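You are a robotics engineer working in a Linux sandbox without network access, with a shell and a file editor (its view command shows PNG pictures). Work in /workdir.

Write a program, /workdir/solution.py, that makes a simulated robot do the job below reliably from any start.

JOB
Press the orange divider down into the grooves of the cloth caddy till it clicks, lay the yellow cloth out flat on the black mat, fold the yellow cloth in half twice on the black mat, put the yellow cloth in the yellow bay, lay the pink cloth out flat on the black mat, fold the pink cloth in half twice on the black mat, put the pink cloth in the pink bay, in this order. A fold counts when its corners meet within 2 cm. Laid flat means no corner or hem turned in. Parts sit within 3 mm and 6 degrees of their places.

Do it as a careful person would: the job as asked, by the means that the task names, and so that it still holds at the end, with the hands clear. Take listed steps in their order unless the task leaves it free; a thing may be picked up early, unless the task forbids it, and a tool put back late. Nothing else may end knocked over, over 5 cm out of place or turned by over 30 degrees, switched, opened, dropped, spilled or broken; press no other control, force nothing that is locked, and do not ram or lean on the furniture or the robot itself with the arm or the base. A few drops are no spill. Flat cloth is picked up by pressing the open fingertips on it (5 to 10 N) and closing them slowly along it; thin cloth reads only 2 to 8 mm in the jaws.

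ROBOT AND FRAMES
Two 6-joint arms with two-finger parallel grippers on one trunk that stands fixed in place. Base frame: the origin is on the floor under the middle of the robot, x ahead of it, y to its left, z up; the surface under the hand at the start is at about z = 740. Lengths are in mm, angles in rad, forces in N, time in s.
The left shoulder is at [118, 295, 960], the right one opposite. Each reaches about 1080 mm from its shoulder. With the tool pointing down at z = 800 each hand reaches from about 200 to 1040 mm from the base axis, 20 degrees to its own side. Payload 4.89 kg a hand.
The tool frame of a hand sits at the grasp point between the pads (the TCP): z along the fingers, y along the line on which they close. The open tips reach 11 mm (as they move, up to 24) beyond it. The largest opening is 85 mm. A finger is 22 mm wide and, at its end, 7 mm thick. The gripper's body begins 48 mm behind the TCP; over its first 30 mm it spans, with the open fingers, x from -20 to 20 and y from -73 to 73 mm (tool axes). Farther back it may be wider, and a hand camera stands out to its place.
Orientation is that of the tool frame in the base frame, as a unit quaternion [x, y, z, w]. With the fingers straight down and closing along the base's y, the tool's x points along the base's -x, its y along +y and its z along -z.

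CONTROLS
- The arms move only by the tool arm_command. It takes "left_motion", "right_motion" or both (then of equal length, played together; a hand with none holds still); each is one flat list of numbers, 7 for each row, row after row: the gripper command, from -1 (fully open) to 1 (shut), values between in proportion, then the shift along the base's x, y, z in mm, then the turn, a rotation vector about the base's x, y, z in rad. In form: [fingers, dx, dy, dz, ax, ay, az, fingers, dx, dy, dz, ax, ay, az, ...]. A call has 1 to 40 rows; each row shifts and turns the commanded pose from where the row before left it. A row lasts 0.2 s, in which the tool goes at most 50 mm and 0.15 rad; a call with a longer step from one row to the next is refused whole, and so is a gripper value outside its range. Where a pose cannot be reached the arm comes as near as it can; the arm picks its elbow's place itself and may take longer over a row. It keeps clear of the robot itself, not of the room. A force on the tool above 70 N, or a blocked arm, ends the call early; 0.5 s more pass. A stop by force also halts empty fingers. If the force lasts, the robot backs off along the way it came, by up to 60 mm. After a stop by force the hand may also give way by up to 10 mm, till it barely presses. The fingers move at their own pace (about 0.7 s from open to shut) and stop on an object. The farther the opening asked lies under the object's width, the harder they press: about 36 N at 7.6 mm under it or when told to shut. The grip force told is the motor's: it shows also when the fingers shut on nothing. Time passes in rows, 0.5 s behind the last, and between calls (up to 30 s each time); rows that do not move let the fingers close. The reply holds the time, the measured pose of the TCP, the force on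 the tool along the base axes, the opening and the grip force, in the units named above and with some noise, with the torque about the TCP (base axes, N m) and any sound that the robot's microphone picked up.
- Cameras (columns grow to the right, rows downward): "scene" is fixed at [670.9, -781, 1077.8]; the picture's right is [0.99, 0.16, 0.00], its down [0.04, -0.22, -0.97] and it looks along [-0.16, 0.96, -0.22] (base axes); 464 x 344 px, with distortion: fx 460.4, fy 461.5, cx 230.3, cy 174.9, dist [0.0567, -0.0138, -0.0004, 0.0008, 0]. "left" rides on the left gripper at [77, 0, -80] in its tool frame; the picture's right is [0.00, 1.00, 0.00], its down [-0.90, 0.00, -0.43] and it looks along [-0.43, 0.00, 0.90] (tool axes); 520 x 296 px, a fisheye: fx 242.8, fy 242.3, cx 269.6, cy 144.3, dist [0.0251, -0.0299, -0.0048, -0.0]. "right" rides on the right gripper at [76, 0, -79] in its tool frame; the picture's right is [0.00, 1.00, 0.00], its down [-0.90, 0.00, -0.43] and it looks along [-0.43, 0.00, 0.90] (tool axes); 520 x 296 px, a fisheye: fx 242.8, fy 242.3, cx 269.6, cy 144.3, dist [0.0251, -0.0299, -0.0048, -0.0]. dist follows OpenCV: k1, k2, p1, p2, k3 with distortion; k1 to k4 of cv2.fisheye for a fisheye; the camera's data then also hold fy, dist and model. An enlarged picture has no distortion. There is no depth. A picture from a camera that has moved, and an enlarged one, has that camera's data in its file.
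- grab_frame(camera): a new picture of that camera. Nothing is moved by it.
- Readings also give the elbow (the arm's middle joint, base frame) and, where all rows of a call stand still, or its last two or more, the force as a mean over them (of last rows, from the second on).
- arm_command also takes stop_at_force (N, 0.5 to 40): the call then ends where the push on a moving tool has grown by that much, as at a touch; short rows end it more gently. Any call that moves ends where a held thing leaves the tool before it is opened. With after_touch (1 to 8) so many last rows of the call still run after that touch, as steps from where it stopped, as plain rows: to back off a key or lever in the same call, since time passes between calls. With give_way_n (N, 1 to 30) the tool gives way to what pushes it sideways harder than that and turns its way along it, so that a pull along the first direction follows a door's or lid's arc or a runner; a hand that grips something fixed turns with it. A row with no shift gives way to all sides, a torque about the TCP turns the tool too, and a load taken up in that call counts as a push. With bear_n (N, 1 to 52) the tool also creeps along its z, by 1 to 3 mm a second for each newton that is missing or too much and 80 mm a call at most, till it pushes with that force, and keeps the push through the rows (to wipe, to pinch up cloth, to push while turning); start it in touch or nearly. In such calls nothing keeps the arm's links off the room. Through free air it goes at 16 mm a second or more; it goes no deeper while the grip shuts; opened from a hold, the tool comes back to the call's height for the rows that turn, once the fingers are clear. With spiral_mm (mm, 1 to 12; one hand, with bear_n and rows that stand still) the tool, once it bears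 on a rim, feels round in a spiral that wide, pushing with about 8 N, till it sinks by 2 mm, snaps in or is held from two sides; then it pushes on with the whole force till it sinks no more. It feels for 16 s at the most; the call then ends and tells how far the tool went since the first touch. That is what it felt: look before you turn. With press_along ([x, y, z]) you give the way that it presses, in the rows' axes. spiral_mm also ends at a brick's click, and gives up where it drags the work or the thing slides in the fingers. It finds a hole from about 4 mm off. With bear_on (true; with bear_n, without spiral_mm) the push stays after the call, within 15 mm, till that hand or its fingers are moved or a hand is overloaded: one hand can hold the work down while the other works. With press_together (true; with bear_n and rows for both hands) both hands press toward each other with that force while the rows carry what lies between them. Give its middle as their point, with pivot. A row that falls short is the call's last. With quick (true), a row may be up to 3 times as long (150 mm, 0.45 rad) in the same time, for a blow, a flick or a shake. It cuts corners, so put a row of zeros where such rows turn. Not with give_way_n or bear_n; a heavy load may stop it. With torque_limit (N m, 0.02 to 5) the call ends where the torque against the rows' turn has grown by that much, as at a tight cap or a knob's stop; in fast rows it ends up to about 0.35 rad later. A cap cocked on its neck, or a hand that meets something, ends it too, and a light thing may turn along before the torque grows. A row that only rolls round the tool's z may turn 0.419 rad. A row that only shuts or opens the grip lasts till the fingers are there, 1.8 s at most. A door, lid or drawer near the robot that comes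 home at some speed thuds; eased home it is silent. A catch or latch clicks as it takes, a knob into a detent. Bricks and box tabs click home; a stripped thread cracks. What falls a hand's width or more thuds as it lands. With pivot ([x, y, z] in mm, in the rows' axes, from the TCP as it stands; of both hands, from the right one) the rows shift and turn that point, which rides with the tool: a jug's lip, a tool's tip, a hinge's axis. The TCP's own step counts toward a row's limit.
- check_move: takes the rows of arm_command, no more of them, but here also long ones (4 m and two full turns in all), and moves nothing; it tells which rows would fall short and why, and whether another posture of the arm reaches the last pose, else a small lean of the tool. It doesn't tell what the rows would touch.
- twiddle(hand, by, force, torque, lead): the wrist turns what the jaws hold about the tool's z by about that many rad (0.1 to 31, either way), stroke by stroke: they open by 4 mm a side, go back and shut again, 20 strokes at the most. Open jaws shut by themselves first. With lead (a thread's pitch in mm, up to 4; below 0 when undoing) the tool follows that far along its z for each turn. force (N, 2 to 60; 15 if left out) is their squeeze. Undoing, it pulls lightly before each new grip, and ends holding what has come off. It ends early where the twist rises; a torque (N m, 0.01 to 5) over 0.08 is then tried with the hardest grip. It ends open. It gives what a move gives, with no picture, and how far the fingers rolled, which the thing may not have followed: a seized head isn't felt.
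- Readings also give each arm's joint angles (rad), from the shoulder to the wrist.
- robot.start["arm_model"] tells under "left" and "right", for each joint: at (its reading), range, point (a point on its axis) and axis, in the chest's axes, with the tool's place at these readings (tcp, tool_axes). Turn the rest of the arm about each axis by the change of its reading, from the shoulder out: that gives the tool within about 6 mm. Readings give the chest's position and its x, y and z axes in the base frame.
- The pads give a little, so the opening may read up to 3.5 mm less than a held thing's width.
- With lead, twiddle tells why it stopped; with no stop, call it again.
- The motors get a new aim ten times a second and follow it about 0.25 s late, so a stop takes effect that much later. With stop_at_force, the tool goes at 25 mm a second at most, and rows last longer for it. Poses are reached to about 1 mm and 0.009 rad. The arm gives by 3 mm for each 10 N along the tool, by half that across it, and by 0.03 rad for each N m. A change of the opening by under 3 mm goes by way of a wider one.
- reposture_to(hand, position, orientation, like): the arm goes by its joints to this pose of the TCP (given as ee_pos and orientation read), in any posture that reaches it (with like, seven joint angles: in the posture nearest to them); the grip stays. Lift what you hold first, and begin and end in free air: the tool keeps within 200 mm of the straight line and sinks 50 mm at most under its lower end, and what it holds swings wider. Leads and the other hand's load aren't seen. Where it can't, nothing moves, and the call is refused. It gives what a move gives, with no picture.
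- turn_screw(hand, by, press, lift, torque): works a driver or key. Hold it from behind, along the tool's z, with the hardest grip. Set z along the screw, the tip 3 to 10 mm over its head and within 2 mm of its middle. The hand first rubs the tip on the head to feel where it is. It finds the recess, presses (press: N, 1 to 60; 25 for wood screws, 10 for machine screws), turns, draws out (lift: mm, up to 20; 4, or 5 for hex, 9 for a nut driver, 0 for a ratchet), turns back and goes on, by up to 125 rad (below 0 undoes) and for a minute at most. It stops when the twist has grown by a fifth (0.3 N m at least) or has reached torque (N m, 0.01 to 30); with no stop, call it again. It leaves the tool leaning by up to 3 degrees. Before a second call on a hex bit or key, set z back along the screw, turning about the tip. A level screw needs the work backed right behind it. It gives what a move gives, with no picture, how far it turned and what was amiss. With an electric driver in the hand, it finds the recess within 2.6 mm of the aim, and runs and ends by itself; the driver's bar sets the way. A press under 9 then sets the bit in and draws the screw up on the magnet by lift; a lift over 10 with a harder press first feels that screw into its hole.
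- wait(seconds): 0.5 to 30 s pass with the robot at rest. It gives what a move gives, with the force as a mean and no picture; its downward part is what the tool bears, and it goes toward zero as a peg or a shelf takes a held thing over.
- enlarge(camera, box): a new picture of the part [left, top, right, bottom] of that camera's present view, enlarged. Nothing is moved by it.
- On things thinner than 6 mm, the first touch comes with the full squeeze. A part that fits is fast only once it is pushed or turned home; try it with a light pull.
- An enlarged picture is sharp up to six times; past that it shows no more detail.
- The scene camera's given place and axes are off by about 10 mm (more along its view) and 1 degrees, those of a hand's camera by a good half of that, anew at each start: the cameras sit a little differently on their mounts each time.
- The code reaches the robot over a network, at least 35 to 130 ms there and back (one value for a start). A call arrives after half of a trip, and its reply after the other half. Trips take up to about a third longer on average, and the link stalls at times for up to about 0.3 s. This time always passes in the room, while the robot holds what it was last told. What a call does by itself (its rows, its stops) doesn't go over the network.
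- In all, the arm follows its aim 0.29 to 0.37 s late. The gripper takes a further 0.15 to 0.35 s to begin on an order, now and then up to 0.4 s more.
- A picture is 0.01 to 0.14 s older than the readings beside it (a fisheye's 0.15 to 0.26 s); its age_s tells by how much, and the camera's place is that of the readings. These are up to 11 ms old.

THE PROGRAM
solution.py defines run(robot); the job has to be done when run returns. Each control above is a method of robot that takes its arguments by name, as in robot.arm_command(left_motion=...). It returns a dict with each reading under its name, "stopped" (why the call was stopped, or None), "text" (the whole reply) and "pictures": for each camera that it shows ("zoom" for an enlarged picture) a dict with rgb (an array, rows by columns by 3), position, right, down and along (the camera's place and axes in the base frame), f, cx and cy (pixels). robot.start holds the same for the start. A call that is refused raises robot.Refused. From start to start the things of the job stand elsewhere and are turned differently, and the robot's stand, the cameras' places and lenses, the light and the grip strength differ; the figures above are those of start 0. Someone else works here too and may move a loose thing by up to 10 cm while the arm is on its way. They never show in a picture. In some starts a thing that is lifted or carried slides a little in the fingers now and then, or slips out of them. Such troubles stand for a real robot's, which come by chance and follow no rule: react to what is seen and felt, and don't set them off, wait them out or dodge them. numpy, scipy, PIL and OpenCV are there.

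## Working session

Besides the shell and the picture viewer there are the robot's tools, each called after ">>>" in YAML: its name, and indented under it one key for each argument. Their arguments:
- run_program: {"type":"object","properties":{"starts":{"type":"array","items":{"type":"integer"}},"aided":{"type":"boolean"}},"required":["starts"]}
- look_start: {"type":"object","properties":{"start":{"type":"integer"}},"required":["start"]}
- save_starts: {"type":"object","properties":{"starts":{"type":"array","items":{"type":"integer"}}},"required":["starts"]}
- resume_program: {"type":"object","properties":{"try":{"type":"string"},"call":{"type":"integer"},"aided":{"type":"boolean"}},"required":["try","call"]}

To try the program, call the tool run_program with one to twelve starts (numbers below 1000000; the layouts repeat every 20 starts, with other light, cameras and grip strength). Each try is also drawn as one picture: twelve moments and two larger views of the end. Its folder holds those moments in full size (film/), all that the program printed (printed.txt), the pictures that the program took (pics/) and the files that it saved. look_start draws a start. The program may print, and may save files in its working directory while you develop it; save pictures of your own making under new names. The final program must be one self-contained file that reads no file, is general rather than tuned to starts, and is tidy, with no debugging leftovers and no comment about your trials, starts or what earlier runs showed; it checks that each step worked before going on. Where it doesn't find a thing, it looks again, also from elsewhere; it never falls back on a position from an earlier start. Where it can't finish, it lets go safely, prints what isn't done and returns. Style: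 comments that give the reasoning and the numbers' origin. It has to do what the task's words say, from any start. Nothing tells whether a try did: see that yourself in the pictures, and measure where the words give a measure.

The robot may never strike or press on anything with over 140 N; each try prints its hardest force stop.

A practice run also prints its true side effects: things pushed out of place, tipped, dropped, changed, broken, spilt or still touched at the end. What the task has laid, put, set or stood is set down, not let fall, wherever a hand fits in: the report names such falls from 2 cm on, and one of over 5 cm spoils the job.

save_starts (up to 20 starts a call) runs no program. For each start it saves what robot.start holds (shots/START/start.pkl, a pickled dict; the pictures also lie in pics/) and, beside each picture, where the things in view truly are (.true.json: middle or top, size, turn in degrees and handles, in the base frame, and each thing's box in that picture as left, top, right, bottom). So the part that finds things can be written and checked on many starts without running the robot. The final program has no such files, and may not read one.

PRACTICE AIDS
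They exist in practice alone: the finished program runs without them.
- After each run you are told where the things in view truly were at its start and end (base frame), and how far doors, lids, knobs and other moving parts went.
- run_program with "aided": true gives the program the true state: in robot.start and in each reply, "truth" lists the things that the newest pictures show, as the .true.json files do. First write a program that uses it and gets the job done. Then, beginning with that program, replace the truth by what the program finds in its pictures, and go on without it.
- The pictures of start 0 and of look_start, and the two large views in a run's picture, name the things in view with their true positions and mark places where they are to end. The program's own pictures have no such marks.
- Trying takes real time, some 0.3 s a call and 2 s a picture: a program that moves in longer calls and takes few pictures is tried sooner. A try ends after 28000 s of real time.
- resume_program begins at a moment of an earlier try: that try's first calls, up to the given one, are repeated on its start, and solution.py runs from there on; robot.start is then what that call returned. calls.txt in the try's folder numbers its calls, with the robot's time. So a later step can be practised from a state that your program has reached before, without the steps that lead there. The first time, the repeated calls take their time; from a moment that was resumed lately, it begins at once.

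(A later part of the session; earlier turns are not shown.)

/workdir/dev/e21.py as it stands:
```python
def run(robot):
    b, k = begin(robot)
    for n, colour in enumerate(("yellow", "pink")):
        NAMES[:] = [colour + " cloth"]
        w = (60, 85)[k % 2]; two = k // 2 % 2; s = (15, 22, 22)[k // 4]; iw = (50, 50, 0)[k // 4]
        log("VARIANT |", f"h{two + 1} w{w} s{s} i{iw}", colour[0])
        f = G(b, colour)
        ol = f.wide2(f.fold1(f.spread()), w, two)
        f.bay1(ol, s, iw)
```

```bash
cd /workdir/dev; wc -l src/*.py j.py k.py dbg.py e21.py tail.py; cat mk.sh; cat src/a_motion.py
```

```text
  229 src/a_motion.py
  147 src/b_camera.py
  180 src/c_survey.py
   87 src/d_bench.py
  201 src/e_divider.py
   76 src/f_outline.py
  103 src/g_spread.py
   56 src/h_pinch.py
   72 j.py
   77 k.py
   88 dbg.py
    9 e21.py
    7 tail.py
 1332 total
#!/bin/bash
# usage: mk.sh experiment.py  -> builds a development solution.py and lib.py
cd /workdir/dev
cat src/*.py dbg.py > lib.py
cat lib.py "$@" tail.py > ../solution.py
python3 -m py_compile ../solution.py && date
import itertools
import math
from collections import namedtuple

import cv2
import numpy as np
from scipy import ndimage
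from scipy.optimize import least_squares
from scipy.spatial.transform import Rotation

# ----------------------------------------------------------------------------------------------
# Geometry
# ----------------------------------------------------------------------------------------------

HANDS = ("left", "right")
UP = np.array([0.0, 0.0, 1.0])
WIDE_OPEN = 85.0
Pose = namedtuple("Pose", "p R")      # the TCP, and the tool's axes as the columns of a matrix


class Trouble(Exception):
    """A step went wrong; the caller looks again and repeats it, or gives up."""


def unit(v):
    return np.asarray(v, float) / (np.linalg.norm(v) + 1e-12)


def toward(angle):
    return np.array([math.cos(angle), math.sin(angle)])


def heading(v):
    return math.atan2(v[1], v[0])


def across(v):
    """The level vector v turned a quarter turn to the left."""
    return np.array([-v[1], v[0]], float)


def wrap(angle, period=2 * math.pi):
    return (angle + period / 2) % period - period / 2


def at_height(xy, z):
    xy = np.asarray(xy, float)[..., :2]
    return np.concatenate([xy, np.full(xy.shape[:-1] + (1,), float(z))], axis=-1)


def turn(vector):
    return Rotation.from_rotvec(vector).as_matrix()


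def leaning(lean):
    """The turn that swings downward fingers toward the level vector lean, by its length in rad."""
    return turn([lean[1], -lean[0], 0.0])


def tool_axes(yaw, lean=(0.0, 0.0)):
    """Fingers down with the camera looking toward yaw and the jaws closing across it, then leant."""
    return leaning(lean) @ turn(yaw * UP) @ np.diag([-1.0, 1.0, -1.0])


def raised(pose, by):
    return Pose(pose.p + by * UP, pose.R)


def tip_reach(opening):
    """How far the fingertips stand beyond the TCP.

    They swing on 57 mm links, from 11 mm when wide open to 24 mm when nearly shut."""
    sine = opening / 114.0 - 0.087
    return 11.0 + 53.7 * (math.sqrt(1 - sine * sine) - 0.7525)


def tip_pose(point, R, opening=0.0):
    """The pose that puts the middle of the fingertips over a point, their lowest edge at its height."""
    # A tip is 22 mm wide and 7 mm thick, so one of its edges hangs lower when the tool leans.
    droop = 11.0 * abs(R[2, 0]) + (opening / 2 + 7.0) * abs(R[2, 1])
    return Pose(np.asarray(point, float) + droop * UP - tip_reach(opening) * R[:, 2], R)


# ----------------------------------------------------------------------------------------------
# Arms
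# ----------------------------------------------------------------------------------------------

class Arms:
    """Moves one or both hands through poses, and keeps the latest readings."""

    ROW_TIME, ROW_TURN, MOST_ROWS = 0.2, 0.14, 40       # just inside arm_command's limits

    def __init__(self, robot):
        self.robot = robot
        self.reading = robot.start
        self.model = robot.start["arm_model"]
        self.chest = np.array(robot.start["chest position"], float)
        self.aim = {hand: self.pose(hand) for hand in HANDS}
        self.opening = {hand: WIDE_OPEN for hand in HANDS}
        self.felt = {hand: np.zeros(3) for hand in HANDS}       # the force during the last move
        self.heard = []
        self.at_rest = True

    def pose(self, hand):
        return Pose(np.array(self.reading[hand + "_ee_pos"], float),
                    Rotation.from_quat(self.reading[hand + "_orientation"]).as_matrix())

    def tip(self, hand):
        p, R = self.pose(hand)
        return p + tip_reach(self.width(hand)) * R[:, 2]

    def width(self, hand):
        return float(self.reading[hand + "_width"])

    def force(self, hand):
        return np.array(self.reading.get(hand + "_mean force", self.reading[hand + "_ft_force"]), float)

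    def shoulder(self, hand):
        return self.chest + np.array(self.model[hand]["point"][0], float)

    def bearing(self, hand, point):
        """The heading from the arm's first axis to a point; the wrist rolls 2.7 rad either way of it."""
        return heading(np.asarray(point)[:2] - self.shoulder(hand)[:2])

    def slack(self, hand, pose):
        """How far the arm is from being stretched straight at a pose, in mm.

        Lengths from arm_model: upper arm 425, forearm 392, sideways offset 134, wrist link 100,
        and 242 from the wrist to the TCP."""
        fingers = pose.R[:, 2]
        wrist = pose.p - 242.0 * fingers - self.shoulder(hand)
        offset = math.asin(min(1.0, 134.0 / np.linalg.norm(wrist[:2])))
        ahead = toward(heading(wrist) + (offset if hand == "left" else -offset))
        link = unit(np.cross(fingers, at_height(across(ahead), 0)))
        return 817.0 - np.linalg.norm(wrist - 100.0 * link)

    def play(self, rows, **options):
        """Sends rows, given as {hand: [(opening, shift, turn), ...]}; returns why it stopped, or None."""
        count = len(next(iter(rows.values())))
        for first in range(0, count, self.MOST_ROWS):
            motions = {}
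            for hand, its_rows in rows.items():
                flat = []
                for opening, shift, spin in its_rows[first:first + self.MOST_ROWS]:
                    flat += [1 - 2 * opening / WIDE_OPEN, *shift, *spin]
                    self.aim[hand] = Pose(self.aim[hand].p + shift, turn(spin) @ self.aim[hand].R)
                    self.opening[hand] = opening
                motions[hand + "_motion"] = [float(value) for value in flat]
            self.at_rest = False
            try:
                self._keep(self.robot.arm_command(**motions, **options))
                stopped = self.reading["stopped"]
                self.felt = {hand: self.force(hand) for hand in HANDS}
            finally:
                self._recover_aims(rows, 0.0 if options else 2.0)
            if stopped:
                return stopped
        return None

    def settle(self):
        """Waits out the arm's lag and a picture's age, so that the next picture matches the readings."""
        if not self.at_rest:
            self._keep(self.robot.wait(seconds=0.6))
            self.at_rest = True

    def _keep(self, reading):
        self.reading = reading
        if reading.get("heard"):
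            self.heard.append(str(reading["heard"]))

    def _recover_aims(self, hands, tolerance):
        # Rows are steps from the commanded pose. Where the robot has changed that by itself, it is
        # found again from the pose at rest and the arm's give: 0.3 mm/N along the tool, half across.
        def astray(hand):
            return np.linalg.norm(self.pose(hand).p - self.aim[hand].p) > tolerance or twisted(hand)

        def twisted(hand):
            return Rotation.from_matrix(self.pose(hand).R @ self.aim[hand].R.T).magnitude() > 0.02

        if any(astray(hand) for hand in hands):
            self.settle()
        for hand in filter(astray, hands):
            (p, R), force = self.pose(hand), self.force(hand)
            if np.linalg.norm(force) > 3.0:                 # below that it is sensor noise
                p = p - R @ (np.array([0.15, 0.15, 0.3]) * (R.T @ force))
            self.aim[hand] = Pose(p, R if twisted(hand) else self.aim[hand].R)

    def rows_through(self, paths, speed, opening=None):
        """Rows that take the hands through their lists of poses in step with each other."""
        rows = {hand: [] for hand in paths}
        here = {hand: self.aim[hand] for hand in paths}
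        for goals in zip(*paths.values()):
            legs = {hand: (goal.p - here[hand].p, Rotation.from_matrix(goal.R @ here[hand].R.T).as_rotvec())
                    for hand, goal in zip(paths, goals)}
            count = max(max(1, math.ceil(np.linalg.norm(shift) / (speed * self.ROW_TIME)),
                            math.ceil(np.linalg.norm(spin) / self.ROW_TURN)) for shift, spin in legs.values())
            for hand, (shift, spin) in legs.items():
                jaws = self.opening[hand] if opening is None else opening
                rows[hand] += [(jaws, shift / count, spin / count)] * count
            here = dict(zip(paths, goals))
        return rows

    def follow(self, paths, speed=220.0, opening=None):
        """Moves through {hand: [pose, ...]} at speed mm/s and makes sure that the hands got there."""
        for _ in range(2):
            stopped = self.play(self.rows_through(paths, speed, opening))
            if stopped:
                raise Trouble(stopped)
            paths = {hand: path[-1:] for hand, path in paths.items()}
            short = [hand for hand, path in paths.items() if np.linalg.norm(self.pose(hand).p - path[0].p) > 8.0]
            if not short:
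                return
            if np.linalg.norm(self.felt[short[0]]) > 8.0:
                break
        raise Trouble(f"the {short[0]} hand fell short of its goal")

    def go(self, goals, speed=220.0, opening=None):
        self.follow({hand: [goal] for hand, goal in goals.items()}, speed, opening)

    def go_exactly(self, goals, speed=220.0, opening=None):
        """Also takes out the millimetre or two by which the arm misses a pose."""
        self.go(goals, speed, opening)
        self._recover_aims(goals, 0.0)
        self.go(goals)

    def stand(self, hands, openings, **options):
        """Rows that move the fingers alone, through a list of openings."""
        zero = np.zeros(3)
        return self.play({hand: [(opening, zero, zero) for opening in openings] for hand in hands}, **options)
```

```bash
cd /workdir/dev; cat src/b_camera.py src/c_survey.py
```

```text
# ----------------------------------------------------------------------------------------------
# Cameras
# ----------------------------------------------------------------------------------------------

def told_axes(picture):
    return np.column_stack([picture[name] for name in ("right", "down", "along")])


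class View:
    """A picture from a hand camera, with the geometry to go between its pixels and the base frame."""

    def __init__(self, picture, mount, tool, opening):
        self.picture, self.tool, self.opening = picture, tool, opening
        self.rgb = picture["rgb"]
        self.focal = np.array([picture["f"], picture.get("fy", picture["f"])], float)
        self.centre = np.array([picture["cx"], picture["cy"]], float)
        self.remount(mount)

    def remount(self, mount):
        """mount holds the way from the TCP to the camera (mm) and its twist (rad), in its told axes."""
        self.mount, told = mount, told_axes(self.picture)
        self.place = self.tool.p + told @ mount[:3]
        self.axes = told @ turn(mount[3:])

    def pixels(self, points):
        local = (np.asarray(points, float) - self.place) @ self.axes
        side, depth = local[..., :2], local[..., 2:]
        if self.picture.get("model") != "fisheye":
            return self.centre + self.focal * side / np.maximum(depth, 1e-3)
        radius = np.linalg.norm(side, axis=-1, keepdims=True) + 1e-9
        angle = np.minimum(np.arctan2(radius, depth), 1.3)      # the lens law turns back beyond its rim
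        law = 1 + sum(k * angle ** (2 * n + 2) for n, k in enumerate(self.picture["dist"]))
        return self.centre + self.focal * side * angle * law / radius

    def rays(self, pixels):
        """Lines of sight of an enlarged picture, which has no distortion."""
        return at_height((np.asarray(pixels, float) - self.centre) / self.focal, 1.0) @ self.axes.T

    def on_plane(self, pixels, z):
        rays = self.rays(pixels)
        return (self.place + rays * (z - self.place[2]) / rays[..., 2:])[..., :2]

    def unblocked(self):
        """The pixels that show the room rather than this hand's own gripper or the lens's rim."""
        free = np.ones(self.rgb.shape[:2], np.uint8)
        half, tip = self.opening / 2, tip_reach(self.opening)
        # Boxes in the tool frame, a few mm larger than the fingers, their links and the body.
        boxes = [((-42, 42), (-45, 45), (-75, -42))]
        for side in (-1, 1):
            boxes.append(((-16, 16), (side * (half - 5), side * (half + 20)), (-30, tip + 5)))
            boxes.append(((-25, 25), (side * (half - 15), side * 80), (-75, tip - 32)))
        for box in boxes:
            corners = np.array(list(itertools.product(*(np.linspace(*span, 3) for span in box))))
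            outline = np.clip(self.pixels(self.tool.p + corners @ self.tool.R.T), -9999, 9999)
            cv2.fillConvexPoly(free, cv2.convexHull(outline.astype(np.int32)), 0)
        if self.picture.get("model") == "fisheye":
            rows, columns = np.indices(free.shape)
            free[np.hypot(columns - self.centre[0], rows - self.centre[1]) > self.focal[0]] = 0
        return free > 0


class Plan:
    """A view redrawn as a map of a level plane: columns run along x and rows along y."""

    def __init__(self, view, z, middle, half, cell=1.0):
        self.view, self.z, self.cell = view, z, cell
        self.origin = np.asarray(middle, float)[:2] - half
        count = int(2 * half / cell) + 1
        cells = np.stack(np.meshgrid(np.arange(count), np.arange(count)), axis=-1)
        source = view.pixels(at_height(self.points(cells), z)).astype(np.float32)
        self.rgb = cv2.remap(view.rgb, source, None, cv2.INTER_LINEAR)
        self.seen = cv2.remap(view.unblocked().astype(np.uint8) * 255, source, None, cv2.INTER_LINEAR) == 255

    def points(self, cells):
        return self.origin + self.cell * np.asarray(cells, float)

    def cells(self, points):
        return (np.asarray(points, float)[..., :2] - self.origin) / self.cell

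    def sample(self, image, points):
        return sample(image, self.cells(points))


def sample(image, pixels):
    """An image's values between its pixels; zero outside it."""
    pixels = np.asarray(pixels, float)
    flat = pixels.reshape(-1, 2)
    values = ndimage.map_coordinates(np.asarray(image, np.float32), [flat[:, 1], flat[:, 0]], order=1)
    return values.reshape(pixels.shape[:-1])


class Eyes:
    """Takes pictures with the hand cameras."""

    # The open fingers hide the picture's lower part; the middle of the rest lies 13 degrees
    # from the fingers' direction, so an upright hand looks down at that slant.
    SLANT = math.radians(13)

    def __init__(self, robot, arms):
        self.robot, self.arms = robot, arms
        self.mount, self.first = {}, {}
        for hand in HANDS:
            picture = robot.grab_frame(camera=hand)["pictures"][hand]
            way = told_axes(picture).T @ (picture["position"] - arms.pose(hand).p)
            self.mount[hand] = np.concatenate([way, np.zeros(3)])
            self.first[hand] = self._view(hand, picture)

    def _view(self, hand, picture):
        return View(picture, self.mount[hand], self.arms.pose(hand), self.arms.width(hand))

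    def wide(self, hand):
        self.arms.settle()
        return self._view(hand, self.robot.grab_frame(camera=hand)["pictures"][hand])

    def expected(self, hand, tool):
        """The geometry of the whole fisheye view as it would be from a tool pose."""
        first = self.first[hand]
        swing = tool.R @ first.tool.R.T
        picture = dict(first.picture, **{name: swing @ first.picture[name] for name in ("right", "down", "along")})
        return View(picture, self.mount[hand], tool, self.arms.width(hand))

    def close_up(self, hand, points):
        """An enlarged picture that takes in the given points."""
        self.arms.settle()
        whole = self.expected(hand, self.arms.pose(hand))
        pixels = whole.pixels(points)
        size = np.array(whole.rgb.shape[1::-1])
        # The enlarged picture is square and takes its scale from the box's width.
        side = np.minimum(max(np.ptp(pixels, axis=0).max(), 80), size)
        low = np.clip((pixels.min(axis=0) + pixels.max(axis=0) - side) / 2, 0, size - side)
        reply = self.robot.enlarge(camera=hand, box=[int(value) for value in (*low, *(low + side))])
        return self._view(hand, reply["pictures"]["zoom"])

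    def pose_to_see(self, hand, point, yaw, distance, slant=SLANT):
        """The tool pose whose camera sees a point from that far, looking toward yaw and down at a slant."""
        R = tool_axes(yaw, (slant - self.SLANT) * toward(yaw))
        sight = at_height(math.sin(slant) * toward(yaw), -math.cos(slant))
        first = self.first[hand]
        return Pose(point - distance * sight - R @ first.tool.R.T @ (first.place - first.tool.p), R)


def square(middle, half, yaw=0.0):
    """The corners of a level square or rectangle, anticlockwise."""
    corners = np.array([[-1, -1], [1, -1], [1, 1], [-1, 1]]) * half
    return np.asarray(middle, float)[:2] + corners @ np.array([toward(yaw), across(toward(yaw))])


# ----------------------------------------------------------------------------------------------
# Colours, the mat and the caddy
# ----------------------------------------------------------------------------------------------

TABLE_GUESS = 740.0     # from the task's words; the calibration measures it
# Lowest and highest hue (degrees) and least saturation, once the table is made neutral grey.
# Bare wood has nearly the hue of the yellow, but a saturation of only 0.5.
COLOURS = {"yellow": (34, 58, 0.55), "pink": (-38, 2, 0.22), "orange": (13, 29, 0.5)}
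# Where bright light clips the red channel, a hue drifts away from red and the colour pales.
OVEREXPOSED = {"yellow": (40, 64, 0.52), "pink": (-64, -8, 0.1), "orange": (13, 39, 0.42)}
Rectangle = namedtuple("Rectangle", "middle half yaw")


def neutral_colour(view):
    """The camera's colour cast. Most of what lies before the robot is white, grey or black."""
    plan = Plan(view, TABLE_GUESS, view.tool.p, 350, 5)
    rgb = plan.rgb[plan.seen].astype(float)
    rgb = rgb[(rgb.max(axis=1) < 250) & (rgb.min(axis=1) > 25)]
    return np.median(rgb / rgb.mean(axis=1, keepdims=True), axis=0)


def balanced(rgb, neutral):
    """Takes out the cast. All channels are cut off at one level, so that overexposed white stays white."""
    return cv2.GaussianBlur(np.minimum(rgb / neutral, 255 / neutral.max()).astype(np.float32), (0, 0), 0.6)


def colour_mask(rgb, neutral, colour):
    def within(lowest, highest, least):
        return ((hue - lowest) % 360 < highest - lowest) & (saturation > least) & (value > 20)

    hue, saturation, value = cv2.split(cv2.cvtColor(balanced(rgb, neutral), cv2.COLOR_RGB2HSV))
    return within(*COLOURS[colour]) | within(*OVEREXPOSED[colour]) & (rgb[..., 0] > 248)


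def colourfulness(rgb, neutral):
    return np.ptp(balanced(rgb, neutral), axis=2)


def blobs(mask, least):
    """The connected parts of a mask that have at least so many pixels, the largest first."""
    count, labels, stats, _ = cv2.connectedComponentsWithStats(mask.astype(np.uint8))
    sizes = stats[:, cv2.CC_STAT_AREA]
    return [labels == n for n in sorted(range(1, count), key=lambda n: -sizes[n]) if sizes[n] >= least]


def box_round(plan, mask):
    """The smallest rectangle round a mask, and the share of it that the mask fills."""
    middle, size, degrees = cv2.minAreaRect(np.argwhere(mask)[:, ::-1].astype(np.float32))
    size = np.array(size) + 1
    return Rectangle(plan.points(middle), size * plan.cell / 2, math.radians(degrees)), mask.sum() / size.prod()


def whole_table(view, z=TABLE_GUESS):
    return Plan(view, z, view.tool.p[:2] + [150, 0], 650, 3.0)


def spot_mat(view, neutral):
    """The black mat, roughly: a dark grey rectangle with room for a spread cloth."""
    plan = whole_table(view)
    _, saturation, value = cv2.split(cv2.cvtColor(balanced(plan.rgb, neutral), cv2.COLOR_RGB2HSV))
    dark = plan.seen & (saturation < 0.2) & (value < 0.5 * np.percentile(value[plan.seen], 75))
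    # Opening cuts off the narrow shadows that may join it.
    for blob in blobs(cv2.morphologyEx(dark.astype(np.uint8), cv2.MORPH_OPEN, np.ones((15, 15))), 9000):
        box, fill = box_round(plan, blob)
        if fill > 0.85 and 160 < box.half.min() and box.half.max() < 260:
            return box
    return None


def spot_bays(view, neutral):
    """The two bay floors, roughly: evenly coloured squares side by side, unlike the wrinkled cloths."""
    plan = whole_table(view)
    value = balanced(plan.rgb, neutral).max(axis=2)
    found = {"yellow": [], "pink": []}
    for colour, floors in found.items():
        for blob in blobs(colour_mask(plan.rgb, neutral, colour) & plan.seen, 1500):
            box, fill = box_round(plan, blob)
            inner = value[ndimage.binary_erosion(blob, iterations=4)]
            if fill > 0.88 and 55 < box.half.min() and box.half.max() < 100 and inner.std() < 0.08 * inner.mean():
                floors.append(box)
    for yellow, pink in itertools.product(found["yellow"], found["pink"]):
        if abs(np.linalg.norm(yellow.middle - pink.middle) - 2 * Caddy.PATCH_OFFSET) < 30:
            return Caddy((yellow.middle + pink.middle) / 2, heading(yellow.middle - pink.middle))
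    return None


class Caddy:
    """Where the caddy stands. Its axis points from the pink bay to the yellow one; the grooves lie across its middle."""

    HALF = np.array([198.0, 99.0])      # outside, along and across the axis
    FLOOR, RIM = 4.0, 40.0              # heights over the table
    BAY_OFFSET, BAY_HALF = 98.0, 94.0   # from the caddy's middle to a bay's middle; half a bay's inside
    PATCH_OFFSET, PATCH_HALF = 100.0, 80.0      # the same for the coloured patch on a bay's floor

    def __init__(self, middle, yaw):
        self.middle, self.yaw = np.asarray(middle, float), yaw

    def outward(self, colour):
        return toward(self.yaw) * (1 if colour == "yellow" else -1)

    def bay(self, colour):
        return self.middle + self.BAY_OFFSET * self.outward(colour)


def edge_pixels(view, image, box, z, search):
    """For each side of a level rectangle, the pixels near it where the image rises most going inward."""
    corners, free = square(*box), view.unblocked()
    offsets = np.arange(-search, search + 0.01, 0.2)
    sides = []
    for start, end in zip(corners, np.roll(corners, -1, axis=0)):
        inward = across(unit(end - start))
        stations = start + np.linspace(0.06, 0.94, 45)[:, None] * (end - start)
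        scans = view.pixels(at_height(stations[:, None] + offsets[:, None] * inward, z))
        rise = ndimage.gaussian_filter1d(sample(image, scans), 4, axis=1, order=1, mode="nearest")
        good = (sample(free, scans).min(axis=1) > 0.99) & (rise.max(axis=1) > 0.8)
        sides.append(scans[np.arange(len(scans)), rise.argmax(axis=1)][good])
    return sides


def edge_errors(view, sides, box, z):
    """How far those pixels, laid on the plane, miss the rectangle's sides, in mm."""
    corners = square(*box)
    return np.concatenate([(view.on_plane(pixels, z) - start) @ across(unit(end - start))
                           for pixels, start, end in zip(sides, corners, np.roll(corners, -1, axis=0))])


def fit_edges(views, images, layout, guess, z, calibrate):
    """Fits the level rectangles that layout(values) gives to their edges in views of one camera.

    With calibrate the camera's mount is fitted too: only the true one makes the edges fall in the
    same place from every side and distance. Returns the values and the mount."""
    def misses(values):
        for view in views:
            view.remount(values[count:] if calibrate else told)
        return np.concatenate([edge_errors(view, sides, box, z) for view, found in zip(views, edges)
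                               for sides, box in zip(found, layout(values))])

    def errors(values):
        # The task puts the mount within about 6 mm and 0.01 rad of the told one.
        return np.concatenate([misses(values), 0.3 * (views[0].mount - told) / np.repeat([6.0, 0.01], 3)])

    count, told = len(guess), views[0].mount
    values = np.concatenate([guess, told if calibrate else []])
    # First as wide as an uncalibrated camera may be off, then narrowly and deaf to stray edges.
    for search, loss in ((19.0, "soft_l1"), (6.0, "cauchy"), (3.0, "cauchy")):
        edges = [[edge_pixels(view, image, box, z, search) for box in layout(values)]
                 for view, image in zip(views, images)]
        if len(misses(values)) < 60 * len(views):
            raise Trouble("too little of the outline is in sight")
        values = least_squares(errors, values, loss=loss, f_scale=search / 5, x_scale="jac", max_nfev=60).x
        typical = np.percentile(np.abs(misses(values)), 80)
    log("fit_edges", values[:count], views[0].mount[:3] - told[:3], 1000 * views[0].mount[3:], typical)
    if typical > 1.2:
        raise Trouble("the outline does not fit")
    return values[:count], views[0].mount


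def fit_mat(views, mat, table):
    """The mat's exact place and the camera's mount, from views of the bare mat from several sides."""
    def layout(values):
        return [Rectangle(values[:2], values[2:4], values[4])]

    images = [-view.rgb.mean(axis=2) for view in views]
    values, mount = fit_edges(views, images, layout, [*mat.middle, *mat.half, mat.yaw], table, True)
    return layout(values)[0], mount


def fit_caddy(views, neutral, caddy, table):
    """The caddy's exact place from its floor patches; from three views or more also the camera's mount."""
    def layout(values):
        placed, scale = Caddy(values[:2], values[2]), values[3]
        return [Rectangle(placed.middle + scale * Caddy.PATCH_OFFSET * placed.outward(colour),
                          scale * Caddy.PATCH_HALF, placed.yaw) for colour in ("yellow", "pink")]

    images = [colourfulness(view.rgb, neutral) for view in views]
    values, mount = fit_edges(views, images, layout, [*caddy.middle, caddy.yaw, 1.0], table + Caddy.FLOOR,
                              len(views) >= 3)
    return Caddy(values[:2], values[2]), mount
```

```bash
cd /workdir/dev; cat src/d_bench.py src/e_divider.py
```

```text
class Bench:
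    """The workplace as the robot has found it: table height, mat and caddy."""

    def __init__(self, robot):
        self.arms = Arms(robot)
        self.eyes = Eyes(robot, self.arms)
        self.neutral = {hand: neutral_colour(self.eyes.first[hand]) for hand in HANDS}
        self.table = TABLE_GUESS
        self.mat = self.caddy = None

    def over(self, xy, height):
        return at_height(xy, self.table + height)

    def reach(self, hand, xy, height, yaw, lean=(0.0, 0.0), opening=0.0):
        """The pose with the fingertips there; at the rim of the arm's reach they lean outward as needed."""
        outward = toward(self.arms.bearing(hand, xy))
        for more in np.arange(0.0, 0.8, 0.04):
            pose = tip_pose(self.over(xy, height), tool_axes(yaw, lean + more * outward), opening)
            if self.arms.slack(hand, pose) > 10.0:
                break
        return pose

    def park(self, hand):
        """Takes a hand out of the other's way: first sideways at a safe height, as the arms may overlap."""
        side = 1 if hand == "left" else -1
        rest = Pose(self.over(self.arms.shoulder(hand)[:2] + [370, 220], 260), tool_axes(-0.6 * side))
        p, R = self.arms.aim[hand]
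        if np.linalg.norm(p - rest.p) > 5:
            high = at_height(p, max(p[2], self.table + 135))        # the fingertips clear the divider
            aside = at_height((p + rest.p) / 2, high[2])
            self.arms.follow({hand: [Pose(high, R), Pose(aside, R), rest]})

    def face(self, hand, point, yaw, distance, slant=Eyes.SLANT):
        """Turns a hand's camera on a point, from nearer the shoulder if that is all the arm can do."""
        pose = self.eyes.pose_to_see(hand, point, yaw, distance, slant)
        while self.arms.slack(hand, pose) < 15.0:
            pose = Pose(pose.p + 10.0 * unit(self.arms.shoulder(hand) - pose.p), pose.R)
        self.arms.go({hand: pose}, opening=WIDE_OPEN)

    def look(self, hand, xy, half, yaw, distance, slant=Eyes.SLANT):
        """An enlarged picture of a square of the table."""
        self.face(hand, self.over(xy, 0), yaw, distance, slant)
        return self.eyes.close_up(hand, self.over(square(xy, half, yaw), 0))

    def search(self, hand, spot, name, first=250):
        """Looks over the table on the hand's side, from one place after another, till spot finds the thing."""
        side = 1 if hand == "left" else -1
        for y, yaw in ((first, 0.0), (150, 0.0), (450, 0.0), (250, -0.7), (250, 0.7), (0, -0.4)):
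            self.arms.go({hand: Pose(self.over([540, side * y], 440), tool_axes(side * yaw))}, opening=WIDE_OPEN)
            found = spot(self.eyes.wide(hand), self.neutral[hand])
            if found is not None:
                return found
        raise Trouble(f"the {name} is nowhere to be seen")

    def survey_mat(self):
        """Finds the mat, feels the table's height on it and calibrates the left camera on its outline."""
        self.park("right")
        mat = self.search("left", spot_mat, "black mat")
        self.arms.go({"left": self.reach("left", mat.middle, 20, 0.0)}, opening=0.0)
        self.arms.play(self.arms.rows_through({"left": [raised(self.arms.aim["left"], -45)]}, 15), stop_at_force=3)
        self.arms.stand(["left"], [0.0] * 5, bear_n=4)
        self.table = self.arms.tip("left")[2] + 0.5         # the pads give that much
        log("table", self.table)
        self.arms.go({"left": raised(self.arms.aim["left"], 100)})
        # The whole mat from three sides fixes the camera's twist, a corner from close by its place.
        views = [self.look("left", mat.middle, mat.half.max() + 40, yaw, 520) for yaw in (1.5, 0.0, -1.5)]
        whole = [box for box in (spot_mat(view, self.neutral["left"]) for view in views) if box is not None] or [mat]
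        mat = max(whole, key=lambda box: box.half.prod())._replace(middle=np.mean([box.middle for box in whole], axis=0))
        corner = min(square(mat.middle, 0.8 * mat.half, mat.yaw),
                     key=lambda xy: np.linalg.norm(xy - self.arms.shoulder("left")[:2]))
        views += [self.look("left", corner, 110, yaw, 260, 0.5) for yaw in (-1.5, 0.0)]
        self.mat, self.eyes.mount["left"] = fit_mat(views, mat, self.table)

    def survey_caddy(self):
        """Finds the empty caddy and calibrates the right camera on its floor patches."""
        self.park("left")
        caddy = self.search("right", spot_bays, "cloth caddy", 50)
        views = [self.look("right", caddy.middle, 210, yaw, distance, slant)
                 for yaw, distance, slant in ((-1.2, 330, 0.1), (0.2, 470, 0.3), (1.6, 330, 0.4))]
        self.caddy, self.eyes.mount["right"] = fit_caddy(views, self.neutral["right"], caddy, self.table)

    def find_caddy_again(self, hand):
        caddy = self.search(hand, spot_bays, "cloth caddy", 50)
        view = self.look(hand, caddy.middle, 210, self.arms.bearing(hand, caddy.middle), 400, 0.1)
        self.caddy, _ = fit_caddy([view], self.neutral[hand], caddy, self.table)


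# ----------------------------------------------------------------------------------------------
# The divider
# ----------------------------------------------------------------------------------------------

# Its own frame: the origin in the middle of its lower edge, x along it, z toward the handle. It is
# a 188 x 3 x 50 mm plate under a 91 x 14 x 14 mm bar, whose rounded edges take 2.5 mm off the outline.
DIVIDER_CORNERS = np.array([*itertools.product((-94, 94), (-1.5, 1.5), (0, 50)),
                            *itertools.product((-45.5, 45.5), (-6.7, 6.7), (75, 86.5))])
BAR_HEIGHT, BAR_WIDTH = 82.0, 14.0
COMPASS = np.array([toward(angle) for angle in np.linspace(0, 2 * math.pi, 48, endpoint=False)]).T


def placed(pose, points):
    return pose.p + np.asarray(points, float) @ pose.R.T


def spot_divider(view, neutral):
    """The divider, roughly: the orange thing whose length is nearest to the plate's."""
    plan = whole_table(view, TABLE_GUESS + 50)
    boxes = [box_round(plan, blob)[0] for blob in blobs(colour_mask(plan.rgb, neutral, "orange") & plan.seen, 120)]
    boxes = [box for box in boxes if 45 < box.half.max() < 130 and box.half.min() < 70]
    if not boxes:
        return None
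    box = min(boxes, key=lambda box: abs(box.half.max() - 94))
    return box.middle, box.yaw + math.pi / 2 * box.half.argmax()


def fit_divider(views, neutral, place, guess):
    """Fits the divider's pose, place(values), to how far its outline extends in every direction.

    Returns the pose and the mean miss in mm."""
    def errors(values):
        pose, misses = place(values), []
        for view, free, extents in zip(views, frees, seen):
            pixels = view.pixels(placed(pose, DIVIDER_CORNERS))
            miss = (pixels @ COMPASS).max(axis=0) - extents
            # A corner that is out of sight may lie beyond what is seen of the outline.
            in_sight = sample(free, pixels[(pixels @ COMPASS).argmax(axis=0)])
            scale = np.linalg.norm(pose.p - view.place) / view.focal[0]
            misses.append(scale * np.where(miss > 0, miss * in_sight, miss))
        return np.concatenate(misses)

    frees, seen = [view.unblocked() for view in views], []
    for view in views:
        middle = placed(place(np.asarray(guess, float)), [0, 0, 45])
        radius = 130.0 * view.focal[0] / np.linalg.norm(middle - view.place)
        # Thin fringes along other things' edges can be orange too; they have no inside.
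        parts = [np.argwhere(blob)[:, ::-1] for blob in blobs(colour_mask(view.rgb, neutral, "orange"), 60)
                 if ndimage.binary_erosion(blob, iterations=2).any()]
        parts = [part for part in parts if np.linalg.norm(part.mean(axis=0) - view.pixels(middle)) < radius]
        if not parts:
            raise Trouble("the divider is not where it was seen")
        seen.append((np.concatenate(parts) @ COMPASS).max(axis=0))
    fit = least_squares(errors, guess, loss="soft_l1", x_scale="jac", max_nfev=60)
    log("fit_divider", fit.x, np.abs(fit.fun).mean())
    return place(fit.x), np.abs(fit.fun).mean()


class DividerJob:
    """The right hand takes the divider by its bar and presses it home, while the left one watches."""

    CARRY = Caddy.RIM + 32.0        # clears the rim even if the bar slides down to the fingertips

    def __init__(self, bench):
        self.bench, self.arms, self.eyes = bench, bench.arms, bench.eyes

    def standing(self, values):
        """Upright at x, y and yaw. The stand and the caddy hold it at the same height."""
        return Pose(self.bench.over(values, Caddy.FLOOR), turn(values[2] * UP))

    def seat(self):
        caddy = self.bench.caddy
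        return self.standing([*caddy.middle, self.comfortable(caddy.middle, caddy.yaw + math.pi / 2)])

    def comfortable(self, xy, yaw):
        """Of the two yaws that lie along the divider, the one that looks away from the right shoulder."""
        bearing = self.arms.bearing("right", xy)
        return bearing + wrap(yaw - bearing, math.pi)

    def close_up(self, hand, pose, yaw, distance, slant=Eyes.SLANT):
        middle = placed(pose, [0, 0, 45])
        self.bench.face(hand, middle, yaw, distance, slant)
        return self.eyes.close_up(hand, at_height(square(middle, 125, yaw), middle[2]))

    def find(self):
        xy, yaw = self.bench.search("right", spot_divider, "orange divider")
        guess = [*xy, self.comfortable(xy, yaw)]
        views = [self.close_up("right", self.standing(guess), guess[2] + aside, 300) for aside in (-0.9, 0.0)]
        pose, miss = fit_divider(views, self.bench.neutral["right"], self.standing, guess)
        if miss > 1.5:
            raise Trouble("the divider does not stand upright")
        return pose

    def take(self, pose):
        """Grips the bar from above, deep in the jaws so that a slide does not lose it, and draws it out."""
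        grip = Pose(placed(pose, [0, 0, BAR_HEIGHT - 5]), pose.R @ tool_axes(0.0))
        self.arms.go({"right": raised(grip, 50)}, opening=60.0)
        view = self.eyes.wide("right")
        along_bar = placed(pose, [[x, y, BAR_HEIGHT + 6] for x in (-35, 0, 35) for y in (-2, 2)])
        if sample(colour_mask(view.rgb, self.bench.neutral["right"], "orange"), view.pixels(along_bar)).min() < 0.5:
            raise Trouble("the divider has been moved")
        self.arms.go_exactly({"right": grip}, speed=80)
        self.arms.stand(["right"], [BAR_WIDTH + 8, 0.0])
        self.check_grip()
        self.arms.go({"right": raised(grip, self.CARRY)}, speed=60)
        return Pose((pose.p - grip.p) @ grip.R, grip.R.T @ pose.R)

    def check_grip(self):
        if abs(self.arms.width("right") - BAR_WIDTH) > 4.0:
            raise Trouble("the divider is not in the hand")

    @staticmethod
    def tool_for(pose, held):
        """The tool pose that brings the divider to a pose; held is its pose in the tool frame."""
        R = pose.R @ held.R.T
        return Pose(pose.p - R @ held.p, R)

    def watch(self, held):
        """Measures with the left camera how the divider sits in the jaws; it can only slide in its own plane."""
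        def slid(values):
            return Pose(placed(pose, [values[0], 0, values[1]]), pose.R @ turn([0, values[2], 0]))

        self.arms.settle()
        tool = self.arms.pose("right")
        pose = Pose(placed(tool, held.p), tool.R @ held.R)
        view = self.close_up("left", pose, heading(pose.R[:, 0]) - 1.8, 400, 0.9)
        self.check_grip()
        found, _ = fit_divider([view], self.bench.neutral["left"], slid, [0.0, 0.0, 0.0])
        # This view is good to about 2 mm, so a smaller change is more likely its own error.
        if np.abs(placed(found, DIVIDER_CORNERS) - placed(pose, DIVIDER_CORNERS)).max() < 3.0:
            return held
        return Pose((found.p - tool.p) @ tool.R, tool.R.T @ found.R)

    def enter(self, home):
        """Lowers the plate into both grooves, which leave it about 2 mm of play either way.

        Where an end lands on the rim, the torque tells which one, and the next try is further from it."""
        along, side = self.seat().R[:, 0], self.seat().R[:, 1]
        shift = 0.0
        for aside in (0.0, 0.0, 0.0, 2.0, -2.0):
            over = Pose(home.p + shift * along + aside * side + (Caddy.RIM + 1) * UP, home.R)
            self.arms.go({"right": Pose(at_height(self.arms.aim["right"].p, over.p[2]), over.R)}, speed=80)
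            self.arms.go_exactly({"right": over})
            self.check_grip()
            self.arms.play(self.arms.rows_through({"right": [raised(over, -22)]}, 10), stop_at_force=5)
            self.arms.stand(["right"], [0.0] * 8, bear_n=4)
            if self.arms.pose("right").p[2] < over.p[2] - 14:
                return
            torque = np.array(self.arms.reading["right_wrist_torque"], float)
            log("RIM", torque, self.arms.force("right"))
            shift = np.clip(shift - 1.8 * np.sign(torque @ np.cross(along, UP)), -3.6, 3.6)
        raise Trouble("the divider does not enter the grooves")

    def press_home(self, home):
        self.arms.heard.clear()
        depth = self.arms.aim["right"].p[2] - home.p[2]
        self.arms.play(self.arms.rows_through({"right": [raised(self.arms.aim["right"], -depth)]}, 25), stop_at_force=8)
        for force in (28, 40):
            self.arms.stand(["right"], [0.0] * 10, bear_n=force)
            log("DIVIDER", self.arms.heard, self.arms.pose("right").p - home.p)
            if any("snap" in sound or "click" in sound for sound in self.arms.heard):
                return
        raise Trouble("the divider did not click")

    def insert(self, held):
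        """Tries until it clicks; between tries the hand steps aside so that the caddy can be measured again."""
        aside = self.arms.aim["right"]
        for tries_left in (2, 1, 0):
            self.arms.go({"right": raised(self.tool_for(self.seat(), held), self.CARRY)}, speed=120)
            held = self.watch(held)
            home = self.tool_for(self.seat(), held)
            try:
                self.enter(home)
                return self.press_home(home)
            except Trouble as trouble:
                log("TROUBLE", trouble)
                self.check_grip()
                if not tries_left:
                    raise
            p, R = self.arms.aim["right"]
            self.arms.follow({"right": [Pose(at_height(p, aside.p[2]), R), aside]}, speed=60)
            self.bench.find_caddy_again("left")

    def let_go(self):
        self.arms.stand(["right"], [50.0])
        self.arms.go({"right": raised(self.arms.aim["right"], 70)}, speed=120)
        self.bench.park("left")

    def run(self):
        for tries_left in (2, 1, 0):
            try:
                self.insert(self.take(self.find()))
                return
            except Trouble as trouble:
                log("TROUBLE", trouble)
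                if not tries_left:
                    raise
            finally:
                self.let_go()
```

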